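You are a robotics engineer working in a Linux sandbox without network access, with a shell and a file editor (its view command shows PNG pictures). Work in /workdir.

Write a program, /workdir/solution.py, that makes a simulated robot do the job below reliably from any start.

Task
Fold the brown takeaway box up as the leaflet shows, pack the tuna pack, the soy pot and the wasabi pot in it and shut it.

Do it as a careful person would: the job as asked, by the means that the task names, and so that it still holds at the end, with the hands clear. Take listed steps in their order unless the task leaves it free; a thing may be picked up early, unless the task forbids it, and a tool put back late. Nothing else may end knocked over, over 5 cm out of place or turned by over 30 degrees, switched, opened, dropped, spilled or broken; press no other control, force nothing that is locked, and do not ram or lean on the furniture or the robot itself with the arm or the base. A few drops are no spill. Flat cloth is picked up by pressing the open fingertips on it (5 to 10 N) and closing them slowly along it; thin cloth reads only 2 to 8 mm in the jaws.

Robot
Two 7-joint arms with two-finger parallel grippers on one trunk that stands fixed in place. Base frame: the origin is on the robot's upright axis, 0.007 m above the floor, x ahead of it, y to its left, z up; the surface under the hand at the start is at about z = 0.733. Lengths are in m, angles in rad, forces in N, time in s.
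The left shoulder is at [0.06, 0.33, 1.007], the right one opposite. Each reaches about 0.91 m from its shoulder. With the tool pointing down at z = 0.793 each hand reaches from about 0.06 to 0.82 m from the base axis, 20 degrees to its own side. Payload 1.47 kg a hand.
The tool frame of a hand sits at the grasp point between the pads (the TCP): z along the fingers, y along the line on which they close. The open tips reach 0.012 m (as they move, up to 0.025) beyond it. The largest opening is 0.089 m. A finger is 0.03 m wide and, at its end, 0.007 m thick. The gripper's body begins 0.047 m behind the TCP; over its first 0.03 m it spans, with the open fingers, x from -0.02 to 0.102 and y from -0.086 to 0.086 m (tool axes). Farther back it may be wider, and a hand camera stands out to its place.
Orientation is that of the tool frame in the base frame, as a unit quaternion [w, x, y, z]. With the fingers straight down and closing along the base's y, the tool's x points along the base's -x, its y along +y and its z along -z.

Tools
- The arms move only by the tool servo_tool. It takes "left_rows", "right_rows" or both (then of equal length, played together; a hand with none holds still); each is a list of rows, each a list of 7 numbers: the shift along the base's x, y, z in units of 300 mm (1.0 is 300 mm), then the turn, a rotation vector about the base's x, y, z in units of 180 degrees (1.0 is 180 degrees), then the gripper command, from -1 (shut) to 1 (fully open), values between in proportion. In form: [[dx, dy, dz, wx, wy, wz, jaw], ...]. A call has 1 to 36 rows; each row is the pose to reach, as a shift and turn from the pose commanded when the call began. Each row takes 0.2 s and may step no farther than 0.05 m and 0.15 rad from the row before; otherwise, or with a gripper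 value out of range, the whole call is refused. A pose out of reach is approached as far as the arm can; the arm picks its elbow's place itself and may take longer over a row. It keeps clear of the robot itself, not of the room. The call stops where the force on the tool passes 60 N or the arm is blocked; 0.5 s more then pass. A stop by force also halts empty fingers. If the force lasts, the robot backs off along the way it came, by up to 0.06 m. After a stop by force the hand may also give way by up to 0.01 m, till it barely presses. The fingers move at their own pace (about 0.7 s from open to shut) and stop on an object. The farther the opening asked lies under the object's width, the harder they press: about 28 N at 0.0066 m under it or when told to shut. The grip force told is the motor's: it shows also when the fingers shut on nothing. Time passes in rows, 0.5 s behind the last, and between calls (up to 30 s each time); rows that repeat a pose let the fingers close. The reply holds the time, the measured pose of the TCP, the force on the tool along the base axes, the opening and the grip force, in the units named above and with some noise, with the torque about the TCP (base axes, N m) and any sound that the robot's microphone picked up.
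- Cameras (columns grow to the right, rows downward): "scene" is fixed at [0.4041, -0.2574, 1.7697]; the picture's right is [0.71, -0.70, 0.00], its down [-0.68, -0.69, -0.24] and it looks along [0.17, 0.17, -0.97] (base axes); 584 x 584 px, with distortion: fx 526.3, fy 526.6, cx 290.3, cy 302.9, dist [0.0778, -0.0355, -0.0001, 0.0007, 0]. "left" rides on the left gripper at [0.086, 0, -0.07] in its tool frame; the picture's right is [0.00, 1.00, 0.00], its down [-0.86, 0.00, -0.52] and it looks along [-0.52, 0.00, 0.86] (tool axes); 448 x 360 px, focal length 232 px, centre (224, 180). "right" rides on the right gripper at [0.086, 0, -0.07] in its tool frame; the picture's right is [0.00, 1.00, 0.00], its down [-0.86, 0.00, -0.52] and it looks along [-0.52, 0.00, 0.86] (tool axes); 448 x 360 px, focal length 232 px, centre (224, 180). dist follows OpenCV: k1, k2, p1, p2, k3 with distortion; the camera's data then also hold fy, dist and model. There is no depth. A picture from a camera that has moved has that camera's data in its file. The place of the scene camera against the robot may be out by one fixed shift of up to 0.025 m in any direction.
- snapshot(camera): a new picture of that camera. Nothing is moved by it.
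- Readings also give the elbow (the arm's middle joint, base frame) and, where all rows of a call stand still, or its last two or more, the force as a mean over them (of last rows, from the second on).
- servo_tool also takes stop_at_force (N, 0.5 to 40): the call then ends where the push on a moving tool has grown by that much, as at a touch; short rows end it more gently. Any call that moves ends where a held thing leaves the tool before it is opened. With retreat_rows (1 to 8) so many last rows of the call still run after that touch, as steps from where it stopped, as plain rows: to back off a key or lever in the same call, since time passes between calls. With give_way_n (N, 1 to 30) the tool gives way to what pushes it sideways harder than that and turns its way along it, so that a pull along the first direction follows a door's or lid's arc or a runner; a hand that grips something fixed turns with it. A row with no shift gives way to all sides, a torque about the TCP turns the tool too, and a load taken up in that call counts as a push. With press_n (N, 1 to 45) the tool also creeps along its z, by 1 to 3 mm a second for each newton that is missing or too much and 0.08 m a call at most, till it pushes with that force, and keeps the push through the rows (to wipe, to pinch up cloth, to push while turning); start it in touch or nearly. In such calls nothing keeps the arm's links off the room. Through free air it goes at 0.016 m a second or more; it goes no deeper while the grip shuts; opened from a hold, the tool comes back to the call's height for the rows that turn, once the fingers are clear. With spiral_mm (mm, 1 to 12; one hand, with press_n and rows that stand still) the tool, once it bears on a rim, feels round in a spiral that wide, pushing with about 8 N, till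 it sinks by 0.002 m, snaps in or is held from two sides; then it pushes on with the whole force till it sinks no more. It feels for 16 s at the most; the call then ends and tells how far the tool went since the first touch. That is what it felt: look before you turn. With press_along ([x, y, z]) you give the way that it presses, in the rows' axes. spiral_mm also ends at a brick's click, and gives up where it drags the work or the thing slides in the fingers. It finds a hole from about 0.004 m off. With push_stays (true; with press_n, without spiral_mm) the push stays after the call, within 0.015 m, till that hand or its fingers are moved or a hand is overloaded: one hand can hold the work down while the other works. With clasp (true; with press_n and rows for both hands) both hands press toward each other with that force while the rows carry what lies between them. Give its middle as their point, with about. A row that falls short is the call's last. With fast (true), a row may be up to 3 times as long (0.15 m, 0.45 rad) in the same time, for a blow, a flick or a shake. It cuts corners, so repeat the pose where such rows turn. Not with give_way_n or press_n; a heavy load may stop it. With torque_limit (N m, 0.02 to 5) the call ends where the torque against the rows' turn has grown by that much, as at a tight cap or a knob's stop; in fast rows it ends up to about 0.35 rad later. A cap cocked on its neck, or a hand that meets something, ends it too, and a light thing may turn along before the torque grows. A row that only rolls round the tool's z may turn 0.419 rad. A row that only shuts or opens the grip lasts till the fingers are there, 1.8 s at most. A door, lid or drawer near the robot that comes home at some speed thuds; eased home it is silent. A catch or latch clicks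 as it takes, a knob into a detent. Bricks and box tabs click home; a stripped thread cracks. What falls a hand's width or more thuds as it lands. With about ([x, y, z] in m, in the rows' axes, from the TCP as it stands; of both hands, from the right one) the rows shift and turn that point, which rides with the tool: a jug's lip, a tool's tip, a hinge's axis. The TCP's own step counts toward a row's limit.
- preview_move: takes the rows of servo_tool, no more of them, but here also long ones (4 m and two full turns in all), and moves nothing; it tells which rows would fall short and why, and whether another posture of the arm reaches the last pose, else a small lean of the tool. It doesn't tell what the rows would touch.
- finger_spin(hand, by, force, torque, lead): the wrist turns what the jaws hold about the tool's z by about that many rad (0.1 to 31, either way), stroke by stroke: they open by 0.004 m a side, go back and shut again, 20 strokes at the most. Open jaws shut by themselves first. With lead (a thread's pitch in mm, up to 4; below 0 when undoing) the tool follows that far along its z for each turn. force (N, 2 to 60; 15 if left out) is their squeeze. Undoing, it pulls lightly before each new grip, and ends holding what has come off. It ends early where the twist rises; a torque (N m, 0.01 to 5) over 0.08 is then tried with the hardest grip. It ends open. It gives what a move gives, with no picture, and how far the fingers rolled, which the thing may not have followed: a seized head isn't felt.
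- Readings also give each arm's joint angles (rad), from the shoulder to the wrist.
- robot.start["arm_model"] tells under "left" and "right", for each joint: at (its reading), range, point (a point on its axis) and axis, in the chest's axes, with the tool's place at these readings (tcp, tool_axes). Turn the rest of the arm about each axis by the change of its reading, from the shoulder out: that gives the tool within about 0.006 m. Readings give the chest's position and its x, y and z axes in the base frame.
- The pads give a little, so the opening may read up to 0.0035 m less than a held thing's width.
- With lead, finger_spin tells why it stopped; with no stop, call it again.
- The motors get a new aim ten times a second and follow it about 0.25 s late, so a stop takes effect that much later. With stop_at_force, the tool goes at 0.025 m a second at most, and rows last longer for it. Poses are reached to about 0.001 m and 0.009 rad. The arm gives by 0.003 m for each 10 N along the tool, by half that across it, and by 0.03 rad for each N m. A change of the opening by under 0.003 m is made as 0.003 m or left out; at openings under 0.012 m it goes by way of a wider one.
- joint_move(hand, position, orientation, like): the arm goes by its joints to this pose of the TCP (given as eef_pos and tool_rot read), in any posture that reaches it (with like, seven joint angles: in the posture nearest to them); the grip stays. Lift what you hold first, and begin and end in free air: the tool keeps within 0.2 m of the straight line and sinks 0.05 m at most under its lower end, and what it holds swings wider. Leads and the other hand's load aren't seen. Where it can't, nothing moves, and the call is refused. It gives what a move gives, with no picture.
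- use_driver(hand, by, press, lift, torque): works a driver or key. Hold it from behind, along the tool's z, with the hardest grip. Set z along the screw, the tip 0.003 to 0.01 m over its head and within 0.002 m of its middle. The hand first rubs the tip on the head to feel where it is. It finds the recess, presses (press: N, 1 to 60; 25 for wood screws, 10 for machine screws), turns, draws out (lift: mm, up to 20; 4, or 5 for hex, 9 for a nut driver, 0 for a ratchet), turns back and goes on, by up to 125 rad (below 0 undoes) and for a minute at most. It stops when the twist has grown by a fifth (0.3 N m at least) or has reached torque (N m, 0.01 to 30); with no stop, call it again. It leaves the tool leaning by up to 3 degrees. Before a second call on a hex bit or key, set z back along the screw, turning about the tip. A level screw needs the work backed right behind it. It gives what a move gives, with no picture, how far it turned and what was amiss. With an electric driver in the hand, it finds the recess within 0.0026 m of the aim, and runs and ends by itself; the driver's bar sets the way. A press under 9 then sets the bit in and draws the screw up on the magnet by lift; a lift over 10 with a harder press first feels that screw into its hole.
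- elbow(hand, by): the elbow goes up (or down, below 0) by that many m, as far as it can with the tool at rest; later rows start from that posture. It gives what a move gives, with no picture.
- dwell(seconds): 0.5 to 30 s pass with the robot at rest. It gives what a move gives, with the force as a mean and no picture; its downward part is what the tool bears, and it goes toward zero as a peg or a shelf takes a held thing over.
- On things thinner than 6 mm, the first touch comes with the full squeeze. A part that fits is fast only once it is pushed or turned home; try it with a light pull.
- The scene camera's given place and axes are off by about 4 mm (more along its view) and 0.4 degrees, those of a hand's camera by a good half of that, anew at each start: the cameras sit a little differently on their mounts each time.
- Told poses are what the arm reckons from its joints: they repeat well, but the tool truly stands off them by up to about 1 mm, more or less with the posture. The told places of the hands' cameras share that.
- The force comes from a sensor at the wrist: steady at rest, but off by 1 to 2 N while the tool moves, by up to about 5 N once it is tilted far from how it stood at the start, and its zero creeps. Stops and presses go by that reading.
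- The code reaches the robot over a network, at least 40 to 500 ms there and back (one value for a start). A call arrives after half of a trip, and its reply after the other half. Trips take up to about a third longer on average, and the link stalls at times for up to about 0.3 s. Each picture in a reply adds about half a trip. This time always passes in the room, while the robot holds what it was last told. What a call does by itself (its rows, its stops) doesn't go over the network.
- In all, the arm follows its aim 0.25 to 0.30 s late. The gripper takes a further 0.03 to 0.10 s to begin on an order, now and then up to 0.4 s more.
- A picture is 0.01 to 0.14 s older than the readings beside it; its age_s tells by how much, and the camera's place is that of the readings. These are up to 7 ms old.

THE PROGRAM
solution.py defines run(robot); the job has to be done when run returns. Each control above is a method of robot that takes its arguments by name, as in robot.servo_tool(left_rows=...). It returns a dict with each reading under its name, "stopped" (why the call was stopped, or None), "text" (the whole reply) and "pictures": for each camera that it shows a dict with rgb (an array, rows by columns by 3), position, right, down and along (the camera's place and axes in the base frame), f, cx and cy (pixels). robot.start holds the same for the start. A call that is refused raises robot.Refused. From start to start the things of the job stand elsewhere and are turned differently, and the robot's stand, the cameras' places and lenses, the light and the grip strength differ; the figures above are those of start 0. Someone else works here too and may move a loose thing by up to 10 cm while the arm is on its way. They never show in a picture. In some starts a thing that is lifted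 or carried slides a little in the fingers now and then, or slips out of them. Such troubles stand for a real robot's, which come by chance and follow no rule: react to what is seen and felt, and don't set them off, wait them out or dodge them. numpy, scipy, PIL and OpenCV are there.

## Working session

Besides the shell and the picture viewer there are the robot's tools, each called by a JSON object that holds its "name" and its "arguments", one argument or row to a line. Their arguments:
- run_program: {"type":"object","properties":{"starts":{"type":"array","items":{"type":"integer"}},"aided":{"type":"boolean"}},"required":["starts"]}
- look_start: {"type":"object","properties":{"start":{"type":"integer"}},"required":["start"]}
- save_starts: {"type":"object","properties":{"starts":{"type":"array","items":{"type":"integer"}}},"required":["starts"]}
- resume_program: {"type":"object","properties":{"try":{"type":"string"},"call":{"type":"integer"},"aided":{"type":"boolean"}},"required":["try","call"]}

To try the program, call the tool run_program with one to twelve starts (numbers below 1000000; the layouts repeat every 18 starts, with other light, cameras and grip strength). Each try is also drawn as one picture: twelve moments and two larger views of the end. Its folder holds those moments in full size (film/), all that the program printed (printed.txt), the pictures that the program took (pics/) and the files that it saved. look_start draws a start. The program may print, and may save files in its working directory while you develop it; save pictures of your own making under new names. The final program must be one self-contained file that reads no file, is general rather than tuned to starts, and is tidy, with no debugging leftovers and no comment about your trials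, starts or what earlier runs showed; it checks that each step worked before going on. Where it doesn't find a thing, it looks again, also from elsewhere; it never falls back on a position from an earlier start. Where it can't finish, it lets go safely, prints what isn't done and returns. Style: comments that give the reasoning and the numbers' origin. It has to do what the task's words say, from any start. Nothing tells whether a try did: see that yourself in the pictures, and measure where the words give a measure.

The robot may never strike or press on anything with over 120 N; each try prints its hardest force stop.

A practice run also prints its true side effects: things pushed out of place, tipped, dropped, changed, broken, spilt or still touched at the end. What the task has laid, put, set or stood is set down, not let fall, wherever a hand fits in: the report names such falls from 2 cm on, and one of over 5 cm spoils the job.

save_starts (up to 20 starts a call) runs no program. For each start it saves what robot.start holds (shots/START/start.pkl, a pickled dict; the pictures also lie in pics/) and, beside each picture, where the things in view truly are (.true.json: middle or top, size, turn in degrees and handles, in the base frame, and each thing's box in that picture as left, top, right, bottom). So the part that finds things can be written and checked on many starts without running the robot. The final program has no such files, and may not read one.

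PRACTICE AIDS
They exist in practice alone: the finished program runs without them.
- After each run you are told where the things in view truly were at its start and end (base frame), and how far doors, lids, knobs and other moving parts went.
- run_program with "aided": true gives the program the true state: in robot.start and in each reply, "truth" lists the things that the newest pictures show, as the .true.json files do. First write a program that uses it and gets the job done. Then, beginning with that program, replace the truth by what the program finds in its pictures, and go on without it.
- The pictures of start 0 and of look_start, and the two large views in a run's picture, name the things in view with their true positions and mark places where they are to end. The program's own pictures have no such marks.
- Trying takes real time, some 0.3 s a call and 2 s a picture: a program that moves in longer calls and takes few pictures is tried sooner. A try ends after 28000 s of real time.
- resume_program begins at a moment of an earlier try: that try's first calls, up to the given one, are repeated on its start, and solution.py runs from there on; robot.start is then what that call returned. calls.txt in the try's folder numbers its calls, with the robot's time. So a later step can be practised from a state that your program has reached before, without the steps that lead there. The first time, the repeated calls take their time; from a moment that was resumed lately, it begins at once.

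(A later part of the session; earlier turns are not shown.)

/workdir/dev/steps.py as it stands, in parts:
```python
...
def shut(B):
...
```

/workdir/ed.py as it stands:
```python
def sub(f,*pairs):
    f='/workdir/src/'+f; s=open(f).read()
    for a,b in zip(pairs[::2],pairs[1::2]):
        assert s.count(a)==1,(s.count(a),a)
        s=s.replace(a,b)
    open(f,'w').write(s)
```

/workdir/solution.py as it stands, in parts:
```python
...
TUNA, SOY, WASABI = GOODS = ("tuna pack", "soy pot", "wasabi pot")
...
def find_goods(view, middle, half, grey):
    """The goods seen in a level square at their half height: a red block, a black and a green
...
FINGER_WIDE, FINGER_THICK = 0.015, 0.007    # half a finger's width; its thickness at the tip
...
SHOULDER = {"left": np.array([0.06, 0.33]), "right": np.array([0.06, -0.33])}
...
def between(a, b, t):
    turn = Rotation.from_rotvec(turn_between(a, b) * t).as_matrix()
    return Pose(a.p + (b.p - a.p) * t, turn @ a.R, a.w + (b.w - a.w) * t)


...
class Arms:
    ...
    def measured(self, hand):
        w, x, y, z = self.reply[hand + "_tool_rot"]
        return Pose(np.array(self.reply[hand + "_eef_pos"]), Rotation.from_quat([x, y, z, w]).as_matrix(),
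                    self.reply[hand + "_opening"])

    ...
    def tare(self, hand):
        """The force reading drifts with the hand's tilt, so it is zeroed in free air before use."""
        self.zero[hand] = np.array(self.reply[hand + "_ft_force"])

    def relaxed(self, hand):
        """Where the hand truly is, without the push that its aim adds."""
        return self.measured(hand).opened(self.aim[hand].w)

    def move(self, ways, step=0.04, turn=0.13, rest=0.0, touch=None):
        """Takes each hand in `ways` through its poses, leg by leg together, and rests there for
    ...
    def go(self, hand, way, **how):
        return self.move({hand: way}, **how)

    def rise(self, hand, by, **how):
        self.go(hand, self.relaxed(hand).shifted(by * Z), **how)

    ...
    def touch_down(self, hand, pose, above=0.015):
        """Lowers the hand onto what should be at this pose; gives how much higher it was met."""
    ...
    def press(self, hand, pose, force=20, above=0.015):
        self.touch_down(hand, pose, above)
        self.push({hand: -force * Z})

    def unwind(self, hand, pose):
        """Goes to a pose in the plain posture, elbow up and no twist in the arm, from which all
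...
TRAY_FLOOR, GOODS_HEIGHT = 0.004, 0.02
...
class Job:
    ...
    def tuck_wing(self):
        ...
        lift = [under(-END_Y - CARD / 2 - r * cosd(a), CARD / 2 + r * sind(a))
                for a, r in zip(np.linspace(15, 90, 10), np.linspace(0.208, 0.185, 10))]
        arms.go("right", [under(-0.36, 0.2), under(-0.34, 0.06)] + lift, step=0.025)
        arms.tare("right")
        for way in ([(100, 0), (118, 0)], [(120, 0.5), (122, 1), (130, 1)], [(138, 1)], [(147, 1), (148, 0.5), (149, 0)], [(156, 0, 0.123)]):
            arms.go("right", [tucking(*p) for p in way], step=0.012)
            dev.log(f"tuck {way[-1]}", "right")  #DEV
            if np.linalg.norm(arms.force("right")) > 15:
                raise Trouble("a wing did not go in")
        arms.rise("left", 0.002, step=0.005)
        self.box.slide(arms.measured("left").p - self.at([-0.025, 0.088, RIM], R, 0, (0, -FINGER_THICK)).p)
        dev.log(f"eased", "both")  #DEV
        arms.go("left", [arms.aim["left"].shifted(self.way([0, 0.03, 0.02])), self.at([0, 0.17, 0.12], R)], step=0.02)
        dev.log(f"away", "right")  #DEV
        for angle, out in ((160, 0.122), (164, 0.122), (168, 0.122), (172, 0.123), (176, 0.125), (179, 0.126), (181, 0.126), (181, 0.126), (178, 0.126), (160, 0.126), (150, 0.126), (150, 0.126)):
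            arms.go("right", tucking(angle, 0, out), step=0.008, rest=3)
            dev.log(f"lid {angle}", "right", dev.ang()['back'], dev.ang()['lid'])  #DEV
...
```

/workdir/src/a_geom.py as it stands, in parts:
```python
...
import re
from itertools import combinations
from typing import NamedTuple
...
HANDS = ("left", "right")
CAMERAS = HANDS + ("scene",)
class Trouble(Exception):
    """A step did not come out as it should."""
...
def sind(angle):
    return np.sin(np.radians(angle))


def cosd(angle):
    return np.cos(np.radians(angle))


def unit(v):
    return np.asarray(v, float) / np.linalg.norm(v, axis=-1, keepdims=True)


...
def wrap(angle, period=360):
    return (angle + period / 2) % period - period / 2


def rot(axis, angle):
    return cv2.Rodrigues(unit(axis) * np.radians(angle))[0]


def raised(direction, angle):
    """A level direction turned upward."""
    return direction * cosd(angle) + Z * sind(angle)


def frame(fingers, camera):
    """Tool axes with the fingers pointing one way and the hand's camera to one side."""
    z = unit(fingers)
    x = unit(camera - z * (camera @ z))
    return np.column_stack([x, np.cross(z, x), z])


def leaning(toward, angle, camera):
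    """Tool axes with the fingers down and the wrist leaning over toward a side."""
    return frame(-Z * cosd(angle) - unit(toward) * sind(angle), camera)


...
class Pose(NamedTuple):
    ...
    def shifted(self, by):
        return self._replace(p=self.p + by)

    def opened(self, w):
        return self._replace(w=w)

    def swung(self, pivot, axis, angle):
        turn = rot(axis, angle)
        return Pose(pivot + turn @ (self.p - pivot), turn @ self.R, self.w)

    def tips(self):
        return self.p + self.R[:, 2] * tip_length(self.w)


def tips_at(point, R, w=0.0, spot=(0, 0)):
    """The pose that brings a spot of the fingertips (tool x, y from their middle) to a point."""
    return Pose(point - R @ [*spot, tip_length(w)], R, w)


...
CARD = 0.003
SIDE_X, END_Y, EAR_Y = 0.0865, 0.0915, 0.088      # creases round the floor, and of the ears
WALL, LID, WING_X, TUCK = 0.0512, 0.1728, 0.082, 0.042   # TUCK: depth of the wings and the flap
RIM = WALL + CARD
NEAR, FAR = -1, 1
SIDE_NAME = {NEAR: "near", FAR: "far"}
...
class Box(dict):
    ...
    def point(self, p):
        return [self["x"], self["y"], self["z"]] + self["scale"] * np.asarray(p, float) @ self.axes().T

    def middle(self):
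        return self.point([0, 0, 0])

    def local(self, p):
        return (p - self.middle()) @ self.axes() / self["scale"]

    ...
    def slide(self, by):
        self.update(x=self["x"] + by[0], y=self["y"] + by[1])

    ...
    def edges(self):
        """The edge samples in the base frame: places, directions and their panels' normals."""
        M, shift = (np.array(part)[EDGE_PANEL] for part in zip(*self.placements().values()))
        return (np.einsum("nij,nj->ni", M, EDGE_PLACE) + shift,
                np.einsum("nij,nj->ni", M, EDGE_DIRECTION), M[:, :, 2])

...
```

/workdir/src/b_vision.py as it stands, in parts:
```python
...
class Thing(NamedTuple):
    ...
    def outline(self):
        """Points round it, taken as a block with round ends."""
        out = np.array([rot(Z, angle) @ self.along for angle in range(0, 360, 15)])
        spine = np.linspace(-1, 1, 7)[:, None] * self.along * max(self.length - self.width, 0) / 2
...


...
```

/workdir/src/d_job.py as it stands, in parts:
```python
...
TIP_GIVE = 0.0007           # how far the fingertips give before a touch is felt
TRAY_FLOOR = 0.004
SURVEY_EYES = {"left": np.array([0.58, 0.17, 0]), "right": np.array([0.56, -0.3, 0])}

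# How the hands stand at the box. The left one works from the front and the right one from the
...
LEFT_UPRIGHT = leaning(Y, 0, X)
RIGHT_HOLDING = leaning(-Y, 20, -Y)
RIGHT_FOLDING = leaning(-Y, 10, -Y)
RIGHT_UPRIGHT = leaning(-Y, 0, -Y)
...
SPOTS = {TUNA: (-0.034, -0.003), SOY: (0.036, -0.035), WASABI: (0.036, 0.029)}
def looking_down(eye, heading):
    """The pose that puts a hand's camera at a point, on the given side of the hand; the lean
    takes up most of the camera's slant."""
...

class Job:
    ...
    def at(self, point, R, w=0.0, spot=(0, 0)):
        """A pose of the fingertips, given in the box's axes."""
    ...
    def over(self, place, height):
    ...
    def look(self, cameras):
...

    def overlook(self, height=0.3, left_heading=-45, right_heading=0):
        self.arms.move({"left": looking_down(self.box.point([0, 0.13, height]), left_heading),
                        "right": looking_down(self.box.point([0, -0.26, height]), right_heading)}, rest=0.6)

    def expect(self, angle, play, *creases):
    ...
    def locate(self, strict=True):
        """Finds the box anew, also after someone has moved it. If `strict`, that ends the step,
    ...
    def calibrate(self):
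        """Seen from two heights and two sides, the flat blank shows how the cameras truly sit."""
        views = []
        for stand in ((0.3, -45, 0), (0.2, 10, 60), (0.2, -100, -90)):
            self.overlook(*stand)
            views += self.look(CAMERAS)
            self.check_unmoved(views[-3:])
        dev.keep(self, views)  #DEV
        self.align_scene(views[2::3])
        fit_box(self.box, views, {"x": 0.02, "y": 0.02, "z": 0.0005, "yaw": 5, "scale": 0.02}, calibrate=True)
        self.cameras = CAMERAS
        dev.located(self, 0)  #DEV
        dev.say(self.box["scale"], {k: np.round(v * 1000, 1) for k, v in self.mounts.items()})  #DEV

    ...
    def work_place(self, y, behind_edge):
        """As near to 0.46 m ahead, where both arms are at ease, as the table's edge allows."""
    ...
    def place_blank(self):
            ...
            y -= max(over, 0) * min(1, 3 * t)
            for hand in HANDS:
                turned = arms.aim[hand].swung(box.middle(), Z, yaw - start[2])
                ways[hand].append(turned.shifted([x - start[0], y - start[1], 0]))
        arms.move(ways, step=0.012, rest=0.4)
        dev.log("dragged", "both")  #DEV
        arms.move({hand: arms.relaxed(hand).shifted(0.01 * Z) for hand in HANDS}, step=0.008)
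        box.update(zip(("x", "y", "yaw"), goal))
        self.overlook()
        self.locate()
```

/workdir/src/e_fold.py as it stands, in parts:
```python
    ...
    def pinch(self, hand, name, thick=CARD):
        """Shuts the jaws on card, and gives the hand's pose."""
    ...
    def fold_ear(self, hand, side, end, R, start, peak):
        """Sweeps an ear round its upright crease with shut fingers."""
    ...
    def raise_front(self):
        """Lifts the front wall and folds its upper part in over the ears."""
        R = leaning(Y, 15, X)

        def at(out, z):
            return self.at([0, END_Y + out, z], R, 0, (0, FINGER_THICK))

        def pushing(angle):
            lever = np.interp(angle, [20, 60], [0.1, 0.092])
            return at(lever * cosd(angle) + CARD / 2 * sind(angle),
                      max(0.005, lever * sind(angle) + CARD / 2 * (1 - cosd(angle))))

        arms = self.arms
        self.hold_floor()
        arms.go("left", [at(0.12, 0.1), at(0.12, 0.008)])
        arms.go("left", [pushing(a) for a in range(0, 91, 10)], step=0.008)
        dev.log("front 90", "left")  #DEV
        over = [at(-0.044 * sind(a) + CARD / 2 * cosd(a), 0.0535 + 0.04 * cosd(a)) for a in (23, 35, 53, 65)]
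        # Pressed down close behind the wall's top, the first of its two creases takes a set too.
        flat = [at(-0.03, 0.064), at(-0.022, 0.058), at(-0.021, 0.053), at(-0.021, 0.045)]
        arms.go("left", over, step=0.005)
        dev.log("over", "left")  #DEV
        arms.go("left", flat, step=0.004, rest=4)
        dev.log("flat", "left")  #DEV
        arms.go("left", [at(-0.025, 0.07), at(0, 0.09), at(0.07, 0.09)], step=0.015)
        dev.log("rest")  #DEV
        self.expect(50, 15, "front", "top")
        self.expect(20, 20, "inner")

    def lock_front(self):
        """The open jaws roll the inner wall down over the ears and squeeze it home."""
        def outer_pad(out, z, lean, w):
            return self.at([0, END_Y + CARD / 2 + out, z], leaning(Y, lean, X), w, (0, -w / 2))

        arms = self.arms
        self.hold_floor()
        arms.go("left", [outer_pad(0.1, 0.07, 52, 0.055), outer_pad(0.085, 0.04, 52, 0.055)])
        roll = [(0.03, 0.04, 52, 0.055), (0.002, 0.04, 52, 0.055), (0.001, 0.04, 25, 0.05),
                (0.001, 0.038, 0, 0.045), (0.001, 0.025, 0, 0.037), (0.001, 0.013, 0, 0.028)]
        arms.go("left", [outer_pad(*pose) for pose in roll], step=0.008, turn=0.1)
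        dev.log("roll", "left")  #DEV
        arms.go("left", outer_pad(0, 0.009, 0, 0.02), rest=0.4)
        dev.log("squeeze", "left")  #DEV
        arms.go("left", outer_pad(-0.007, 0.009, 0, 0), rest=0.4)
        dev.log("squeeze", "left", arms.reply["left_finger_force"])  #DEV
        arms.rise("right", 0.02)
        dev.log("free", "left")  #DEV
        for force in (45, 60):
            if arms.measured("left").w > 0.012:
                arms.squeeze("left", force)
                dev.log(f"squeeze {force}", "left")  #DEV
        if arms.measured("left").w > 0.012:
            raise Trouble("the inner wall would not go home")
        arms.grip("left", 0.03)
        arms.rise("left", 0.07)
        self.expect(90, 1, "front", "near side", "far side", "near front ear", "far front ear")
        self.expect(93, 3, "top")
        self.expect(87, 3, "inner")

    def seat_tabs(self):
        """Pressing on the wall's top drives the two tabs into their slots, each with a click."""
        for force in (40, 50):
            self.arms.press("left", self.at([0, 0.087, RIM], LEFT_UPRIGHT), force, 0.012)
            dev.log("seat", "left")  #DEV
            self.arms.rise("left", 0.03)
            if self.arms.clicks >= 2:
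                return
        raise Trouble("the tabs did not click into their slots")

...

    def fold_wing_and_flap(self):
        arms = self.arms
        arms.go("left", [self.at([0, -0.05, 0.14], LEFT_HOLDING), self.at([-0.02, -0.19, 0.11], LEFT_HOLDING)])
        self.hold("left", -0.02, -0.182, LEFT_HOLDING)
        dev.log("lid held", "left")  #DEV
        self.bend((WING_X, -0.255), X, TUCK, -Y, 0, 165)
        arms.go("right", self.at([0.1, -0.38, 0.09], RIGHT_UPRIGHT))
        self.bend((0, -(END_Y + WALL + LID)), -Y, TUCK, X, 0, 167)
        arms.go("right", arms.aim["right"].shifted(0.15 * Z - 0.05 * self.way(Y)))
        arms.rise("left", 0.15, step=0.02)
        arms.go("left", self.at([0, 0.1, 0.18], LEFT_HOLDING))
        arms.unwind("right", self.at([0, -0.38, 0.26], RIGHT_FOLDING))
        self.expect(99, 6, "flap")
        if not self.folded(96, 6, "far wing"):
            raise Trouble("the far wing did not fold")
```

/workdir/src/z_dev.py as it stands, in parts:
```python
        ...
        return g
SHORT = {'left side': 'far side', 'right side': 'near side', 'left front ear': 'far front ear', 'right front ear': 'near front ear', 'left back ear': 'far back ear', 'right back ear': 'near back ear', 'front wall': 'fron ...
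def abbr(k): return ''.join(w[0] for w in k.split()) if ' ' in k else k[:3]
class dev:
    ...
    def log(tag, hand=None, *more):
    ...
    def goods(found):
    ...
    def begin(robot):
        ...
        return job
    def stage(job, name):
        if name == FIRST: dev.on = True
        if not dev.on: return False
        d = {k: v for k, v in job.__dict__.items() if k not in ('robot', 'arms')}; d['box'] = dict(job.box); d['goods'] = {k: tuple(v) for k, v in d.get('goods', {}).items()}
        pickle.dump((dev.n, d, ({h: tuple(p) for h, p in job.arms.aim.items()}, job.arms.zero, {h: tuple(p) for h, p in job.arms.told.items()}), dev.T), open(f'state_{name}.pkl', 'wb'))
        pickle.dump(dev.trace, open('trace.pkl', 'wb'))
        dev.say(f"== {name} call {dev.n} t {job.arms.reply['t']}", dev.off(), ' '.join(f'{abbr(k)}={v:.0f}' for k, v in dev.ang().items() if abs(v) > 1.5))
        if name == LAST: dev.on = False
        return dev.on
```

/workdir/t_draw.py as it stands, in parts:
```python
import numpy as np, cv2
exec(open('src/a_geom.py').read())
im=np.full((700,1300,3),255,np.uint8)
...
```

```bash
cd /workdir && cat > src/f_pack.py <<'E'

    # ---------------------------------------------------------------------------- packing

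    def note_goods(self, view, place, half):
        found = find_goods(view, self.over(place, TRAY_FLOOR + GOODS_HEIGHT), half, self.grey)
        # What seems to lie out of reach is a drawing on the leaflets behind the table.
        found = {name: thing for name, thing in found.items()
                 if np.linalg.norm(thing.middle[:2] - SHOULDER["left"]) < 0.77}
        dev.goods(found)  #DEV
        self.goods.update(found)
        return found

    def look_for(self, name, place, half):
        """Looks round a place from two stands, for a finger or a lamp's glare may hide a thing from one."""
        for aside in ([0, 0.03, 0], [-0.08, 0.08, 0]):
            self.arms.go("left", looking_down(self.over(place + aside, 0.33), -90), rest=0.4)
            if name in self.note_goods(self.look(["left"])[0], place, half):
                return True
        return False

    def seek(self, name):
        """Looks for one of the goods where it was last seen, and then farther and farther round."""
        last, box = self.goods[name].middle if name in self.goods else SURVEY_EYES["left"], self.box.middle()
        for place in (last, last - 0.1 * X, (last + box) / 2, box):
            if self.look_for(name, place, 0.22):
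                return self.goods[name]
        raise Trouble(f"the {name} is not to be seen")

    def plan_grip(self, name):
        """The grip from above that leaves the fingers most room beside the other goods and the walls."""
        thing, card = self.goods[name], self.box.edges()[0]
        in_the_way = np.vstack([card[card[:, 2] > self.box["z"] + 0.02]]
                               + [self.goods[other].outline() for other in self.goods if other != name])
        # The hand's camera stays on the side away from the tall things behind the tray.
        if name == TUNA:
            wide = thing.width + 0.012
            headings = [wrap(np.degrees(np.arctan2(thing.along[1], thing.along[0])) + 75, 180) - 75]
        else:
            wide = thing.width + 0.02
            headings = sorted(range(-165, 1, 15), key=lambda heading: abs(heading + 90))

        def room(heading):
            off = np.abs((in_the_way - thing.middle) @ rot(Z, heading))[:, :2]
            return min(0.015, (off - [FINGER_WIDE, wide / 2 + FINGER_THICK]).max(axis=1).min())

        R = frame(-Z, rot(Z, max(headings, key=room)) @ X)
        return tips_at(self.over(thing.middle, TRAY_FLOOR + GRIP_HEIGHT), R, thing.width).opened(wide)

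    def carrying(self):
        asked, w = self.arms.aim["left"].w, self.arms.measured("left").w
        return 0.015 < asked < w - 0.004 and self.arms.reply["left_finger_force"] > 8

    def pick(self, name):
        """Takes one of the goods in the left hand; gives whether that worked."""
        arms = self.arms
        first = self.plan_grip(name)
        arms.go("left", first.shifted(0.11 * Z), rest=0.4)
        self.note_goods(self.look(["left"])[0], first.p, 0.15)
        grip = self.plan_grip(name)
        if np.linalg.norm(grip.p - first.p) > 0.015:    # moved meanwhile
            return False
        arms.go("left", grip.shifted(0.055 * Z), rest=0.2)
        if not arms.go("left", grip, step=0.005, touch=5):
            arms.grip("left", self.goods[name].width - 0.014)
            dev.log("grip", "left", arms.reply["left_finger_force"])  #DEV
        if not self.carrying():
            arms.grip("left", grip.w)
            arms.rise("left", 0.11, step=0.02)
        return self.carrying()

    def put(self, name):
        """Carries what is held to its spot, low till the box's wall comes; gives whether it got there."""
        arms, held = self.arms, self.arms.aim["left"]
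        down = self.at([*SPOTS[name], CARD + GRIP_HEIGHT], frame(-Z, -Y), arms.measured("left").w).opened(held.w)
        way = [between(held, down, t) for t in np.linspace(0, 1, 16)]
        gaps = [np.linalg.norm(self.box.local(pose.p)[:2]) for pose in way]
        lifts = np.interp(gaps, [0.2, 0.23], [RIM + 0.014, GOODS_HEIGHT + 0.014])
        arms.go("left", [pose.shifted(lift * Z) for pose, lift in zip(way, lifts)], step=0.025)
        dev.log("carried", "left")  #DEV
        if not self.carrying():
            return False
        arms.touch_down("left", down, 0.022)
        arms.grip("left", arms.measured("left").w + 0.01)
        dev.log("set", "left")  #DEV
        arms.rise("left", 0.1, step=0.02)
        return True

    def pack(self, name):
        self.seek(name)
        for _ in range(5):
            if not (self.pick(name) and self.put(name)):
                self.seek(name)
            elif not self.look_for(name, self.box.middle(), 0.1):
                return      # it was felt to land on the box's floor
            if (np.abs(self.box.local(self.goods[name].middle)[:2] - SPOTS[name]) < (0.008, 0.013)).all():
                return
        if np.abs(self.box.local(self.goods[name].outline())[:, :2]).max() > 0.075:
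            raise Trouble(f"the {name} could not be put in the box")

    # --------------------------------------------------------------------------- shutting

    def tuck_lid(self):
        """The right hand swings the lid over. Its open jaws straddle the lid's near edge, so that
        one finger leads the lid while the other tucks the springy wing in behind the side."""
        arms, w = self.arms, 0.068

        def under(y, z):
            return self.at([-0.078, y, z], leaning(-Y, 30, -Y), w, (-0.014, 0))

        def leading(angle, tuck=0.0):
            along, outside = raised(-Y, angle), raised(-Y, angle - 90)
            jaws = X * cosd(30 * tuck) + outside * sind(30 * tuck)
            fingers = raised(Y, -60)
            fingers = unit(fingers - jaws * (fingers @ jaws))
            R = frame(fingers, np.cross(fingers, jaws))
            on_lid = CARD / 2 - w / 2 * jaws @ outside + 0.014 * abs(R[:, 0] @ outside)
            on_wing = -0.112 + 0.037 * tuck + w / 2 * jaws[0] - 0.014 * abs(R[0, 0])
            return self.at([on_wing, -END_Y, WALL + CARD / 2] + 0.126 * along + on_lid * outside, R, w)

        arms.go("left", self.at([0, 0.12, 0.16], LEFT_UPRIGHT, 0.04))
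        arms.unwind("right", self.at([0, -0.38, 0.26], RIGHT_FOLDING))
        self.locate()
        self.grip_front()       # squares the box more exactly than it can be seen
        dev.log("squared", "left")  #DEV
        arms.grip("left", 0.04)
        # Tucking pushes sideways high above the table: it takes this much to keep the box down.
        R = leaning(Y, 35, X)
        arms.go("left", [self.at([0, 0.088, 0.08], LEFT_UPRIGHT, 0.04), self.at([0, 0.1, 0.09], R)])
        self.press_front(self.at([-0.025, 0.0885, RIM], R, 0, (0, -FINGER_THICK)), 38)
        dev.log("held", "left")  #DEV
        lift = [under(-END_Y - CARD / 2 - r * cosd(a), CARD / 2 + r * sind(a))
                for a, r in zip(np.linspace(15, 90, 10), np.linspace(0.208, 0.185, 10))] + [leading(100), leading(118)]
        arms.go("right", [under(-0.36, 0.2), under(-0.34, 0.06)] + lift, step=0.02, rest=0.4)
        arms.tare("right")
        self.expect(35, 20, "back", "lid")
        # The wings' front edges pass the rim at about 134 degrees, the flap's edge at about 166.
        arms.go("right", [leading(120, 0.5), leading(122, 1), leading(130, 1), leading(138, 1)], step=0.012)
        dev.log("tuck", "right")  #DEV
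        if arms.force("right") @ self.way(raised(-Y, 48)) > 6:
            arms.go("right", [leading(122, 1)] + lift[::-1], step=0.02)
            raise Trouble("a wing did not go in")
        arms.go("right", [leading(147, 1), leading(148, 0.5), leading(149), leading(156)], step=0.012)
        dev.log("tucked", "right")  #DEV
        self.expect(89, 2, "back", "near wing")
        self.expect(85, 15, "lid")
        arms.rise("left", 0.002, step=0.005)
        arms.go("left", [arms.aim["left"].shifted(self.way([0, 0.03, 0.02])), self.at([0, 0.2, 0.1], R)], step=0.02)
        # The lid is not let go before it is right down and its crease has taken a set there.
        arms.go("right", [leading(a) for a in (165, 173, 181.5)], step=0.005, rest=6)
        dev.log("down", "right")  #DEV
        arms.rise("right", 0.02, step=0.005)

    def check_lid(self):
        """Gives the lid time to spring open, looks at it, and presses it down again if it has."""
        arms = self.arms
        arms.move({"left": self.at([0, 0.2, 0.1], leaning(Y, 35, X)),
                   "right": self.at([0, -0.12, 0.2], RIGHT_HOLDING)}, rest=8)
        self.locate(strict=False)
        if self.box["back"] + self.box["lid"] < 175:
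            arms.go("right", [self.at([0, 0.03, z], RIGHT_UPRIGHT) for z in (0.18, RIM - 0.001)], step=0.008, rest=20)
            raise Trouble("the lid did not stay shut")
E
cat > src/g_run.py <<'E'

    # ------------------------------------------------------------------------- recovering

    def let_go(self):
        """Takes both hands off the work, setting down first what the left one carries."""
        arms = self.arms
        arms.move({hand: arms.relaxed(hand) for hand in HANDS}, step=0.01)
        if self.carrying() and arms.force("left")[2] < 1:
            height = arms.aim["left"].tips()[2] - self.box["z"]
            arms.rise("left", -height, step=0.004, touch=3)
        for hand in HANDS:
            if arms.measured(hand).w > arms.aim[hand].w + 0.001:
                arms.grip(hand, arms.measured(hand).w + 0.015)
        back = {hand: pose.shifted(-0.05 * pose.R[:, 2]) for hand, pose in arms.aim.items()}
        arms.move({hand: [pose, pose.shifted(max(self.box["z"] + 0.24 - pose.p[2], 0) * Z)]
                   for hand, pose in back.items()}, step=0.02)

    def recover(self):
        self.let_go()
        if self.tray_y is not None:
            for hand, pose in self.overlooking(0.36, -45, -45).items():
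                self.arms.unwind(hand, pose)
            self.locate(strict=False)

    def attempt(self, step):
        """Tries a step a few times, each time from a fresh look; gives whether it worked."""
        for _ in range(4):
            try:
                step()
                return True
            except (Trouble, self.robot.Refused) as trouble:
                print("Trouble:", trouble)
                dev.log(f"TROUBLE {trouble}", "both"); self.look(CAMERAS)  #DEV
            try:
                self.recover()
            except (Trouble, self.robot.Refused) as trouble:
                print("Trouble in standing back:", trouble)
                dev.log(f"TROUBLE2 {trouble}", "both")  #DEV
        return False


def run(robot):
    job = Job(robot)
    job = dev.begin(robot)  #DEV
    plan = {
        "laying the flat box ready": [job.survey, job.place_blank, job.calibrate],
        "folding the sides up": [job.fold_near_side, job.fold_far_side],
        "folding the ears in": [job.fold_back_ears, job.fold_front_ears],
        "raising and locking the front wall":
            [job.crease_front, job.right_sides, job.raise_front, job.lock_front, job.seat_tabs],
        "folding the back wall, the wings and the flap":
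            [job.bring_box_near, job.refold_back_ears, job.crease_lid, job.fold_wing_and_flap],
        **{"packing the " + name: [partial(job.pack, name)] for name in GOODS},
        "shutting the lid": [job.tuck_lid, job.check_lid]}
    for number, steps in enumerate(plan.values()):
        steps = (s for s in steps if dev.stage(job, s))  #DEV
        if not all(job.attempt(step) for step in steps):
            print("Not done:", "; ".join(list(plan)[number:]))
            dev.stage(job, 'failed')  #DEV
            return
    print("The box is folded, packed and shut.")
    dev.stage(job, 'end')  #DEV
E
python3 - <<'E'
from ed import sub
sub('a_geom.py','from itertools','from functools import partial\nfrom itertools')
sub('d_job.py','''    def overlook(self, height=0.3, left_heading=-45, right_heading=0):
        self.arms.move({"left": looking_down(self.box.point([0, 0.13, height]), left_heading),
                        "right": looking_down(self.box.point([0, -0.26, height]), right_heading)}, rest=0.6)
''','''    def overlooking(self, height, left_heading, right_heading):
        return {"left": looking_down(self.box.point([0, 0.13, height]), left_heading),
                "right": looking_down(self.box.point([0, -0.26, height]), right_heading)}
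''','self.overlook(*stand)','self.arms.move(self.overlooking(*stand), rest=0.6)','self.overlook()','arms.move(self.overlooking(0.3, -45, 0), rest=0.6)',
'TRAY_FLOOR = 0.004\n','''TRAY_FLOOR = 0.004
GRIP_HEIGHT = 0.0065        # fingertips this high clear the tray's rim, and their joints the next pot
''')
sub('z_dev.py','''    def stage(job, name):
''','''    def stage(job, name):
        if not isinstance(name, str): name = getattr(name, '__name__', None) or name.args[0].split()[0]
''')
s=open('src/e_fold.py').read()
a=s.index('    def seat_tabs'); b=s.index('    def fold_wing_and_flap')
s=s[:a]+'''    def press_front(self, pose, force):
        """Presses on the front wall's top. The arm yields a little sideways, and takes the box along."""
        self.arms.press("left", pose, force, 0.012)
        self.box.slide(self.arms.measured("left").p - pose.p)

    def seat_tabs(self):
        """Pressing on the wall's top drives the two tabs into their slots, each with a click."""
        for force in (40, 50):
            self.press_front(self.at([0, 0.087, RIM], LEFT_UPRIGHT), force)
            dev.log("seat", "left")  #DEV
            self.arms.rise("left", 0.03)
            if self.arms.clicks >= 2:
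                return
        raise Trouble("the tabs did not click into their slots")

    def grip_front(self):
        """The left hand takes the box by its front wall, unless it has it already."""
        if self.arms.aim["left"].w > 0 or self.arms.measured("left").w < 2 * CARD:
            self.arms.go("left", [self.at([0, 0.088, z], LEFT_UPRIGHT, 0.04) for z in (0.08, 0.08, 0.08, 0.014)])
        return self.pinch("left", "front wall", 3 * CARD)

    def bring_box_near(self):
        """With the front wall up there is room to draw the box to where the left hand reaches its lid."""
        arms = self.arms
        grip = self.grip_front()
        arms.rise("right", 0.06)
        arms.go("right", self.at([0, -0.2, 0.14], RIGHT_FOLDING))
        goal = self.work_place(min(-0.14, self.tray_y - 0.125), 0.11)
        shift = self.over(goal, 0) - self.box.middle()
        arms.move({"left": grip.swung(self.box.middle(), Z, -self.box["yaw"]).shifted(shift),
                   "right": arms.aim["right"].shifted(shift)}, step=0.012, rest=0.4)
        self.box.update(zip(("x", "y", "yaw"), goal))
        self.locate()

    def refold_back_ears(self):
        """Now that the sides no longer yield, the back ears can be bent far enough to clear the back wall."""
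        self.grip_front()
        for side in (FAR, NEAR):
            self.fold_ear("right", side, -1, RIGHT_FOLDING, 55, 150)

    def crease_lid(self):
        """The left hand tips the box on to its front edge, which lifts the lid off the table. The
        right one twists the wings, then takes the flap, raises the back wall by it and twists it."""
        arms, grip, tip = self.arms, self.grip_front(), 35
        across, foot = self.way(X), self.box.point([0, END_Y + CARD / 2, 0])
        hinge, sag = np.array([0, -END_Y, CARD / 2]), self.box["back"] - 2

        def tipped(pose, angle=tip):
            return pose.swung(foot, -across, angle)

        def on_lid(x, out, w, slant=0, rise=sag):
            along = raised(-Y, rise)
            return self.at(hinge + x * X + out * along, frame(-along * cosd(slant) - X * sind(slant), X), w)

        def on_flap(rise, fold):
            crease = self.box.point(hinge + (WALL + LID) * raised(-Y, rise))
            return on_lid(0, 0.235, 0, rise=rise).swung(crease, -across, fold)

        def twist_wing(side, slant, peak):
            arms.go("right", [tipped(on_lid(side * 0.108, out, 0.07, slant)) for out in (0.29, 0.186)], step=0.03)
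            self.pinch("right", SIDE_NAME[side] + " wing")
            wing, crease = on_lid(side * 0.108, 0.186, 0, slant), self.box.point(hinge + side * WING_X * X)
            twist = [tipped(wing.swung(crease, side * self.way(raised(-Y, sag)), a)) for a in np.linspace(0, peak, 9)]
            arms.go("right", twist, rest=2)
            dev.log("wing twist", "right")  #DEV
            arms.go("right", twist[:3:-1])
            arms.grip("right", 0.03)
            arms.go("right", arms.aim["right"].shifted(0.105 * self.way(raised(-Y, tip + sag))))

        angles = np.linspace(tip, 0, 8)
        arms.go("right", [self.at([-0.05, -0.12, 0.18], RIGHT_FOLDING), tipped(on_lid(0.11, 0.31, 0.07))])
        try:
            arms.go("left", [tipped(grip, a) for a in angles[::-1]])
            twist_wing(FAR, 0, 60)
            twist_wing(NEAR, -20, 104)      # no farther than it will be tucked, so that it stays springy
            arms.go("right", [tipped(on_lid(0, out, 0.07)) for out in (0.29, 0.235)], step=0.03)
            self.pinch("right", "flap")
        except Trouble:
            arms.grip("right", 0.07)
            arms.go("right", arms.aim["right"].shifted(-0.1 * arms.aim["right"].R[:, 2]))
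            arms.go("left", [tipped(grip, a) for a in angles])
            raise
        arms.move({"left": [tipped(grip, a) for a in angles],
                   "right": [tipped(on_flap(np.interp(a, [0, tip], [tip, sag + 2]), -4), a) for a in angles]}, step=0.02)
        arms.go("right", [on_flap(a, -4) for a in np.linspace(tip, 93, 8)], step=0.03, rest=4)
        dev.log("back up", "right")  #DEV
        arms.go("right", [on_flap(a, 0) for a in np.linspace(93, 25, 8)], step=0.03)
        twist = [on_flap(25, a) for a in np.linspace(0, 60, 7)]
        arms.go("right", twist, step=0.025, rest=2)
        kept = arms.measured("right").w > 0.001
        arms.go("right", twist[:2:-1])
        arms.grip("right", 0.05)
        arms.go("right", arms.aim["right"].shifted(-0.06 * arms.aim["right"].R[:, 2]))
        arms.grip("left", 0.04)
        arms.move({"left": self.at([0, 0.1, 0.14], LEFT_UPRIGHT, 0.04), "right": self.at([0.1, -0.36, 0.22], RIGHT_UPRIGHT)})
        dev.log("lid creased")  #DEV
        self.expect(25, 10, "back")
        self.expect(-2, 3, "lid")
        self.expect(30, 8, "far wing", "flap")
        self.expect(54, 8, "near wing")
        self.locate()
        if not kept or self.box["back"] < 8:
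            raise Trouble("the flap slipped out of the jaws")

'''+s[b:]
open('src/e_fold.py','w').write(s)
sub('e_fold.py','self.expect(20, 20, "inner")','self.expect(5, 20, "inner")')
E
./mk end && python3 -m pyflakes solution.py 2>&1 | head
```

```text
python3.13: No module named pyflakes
```

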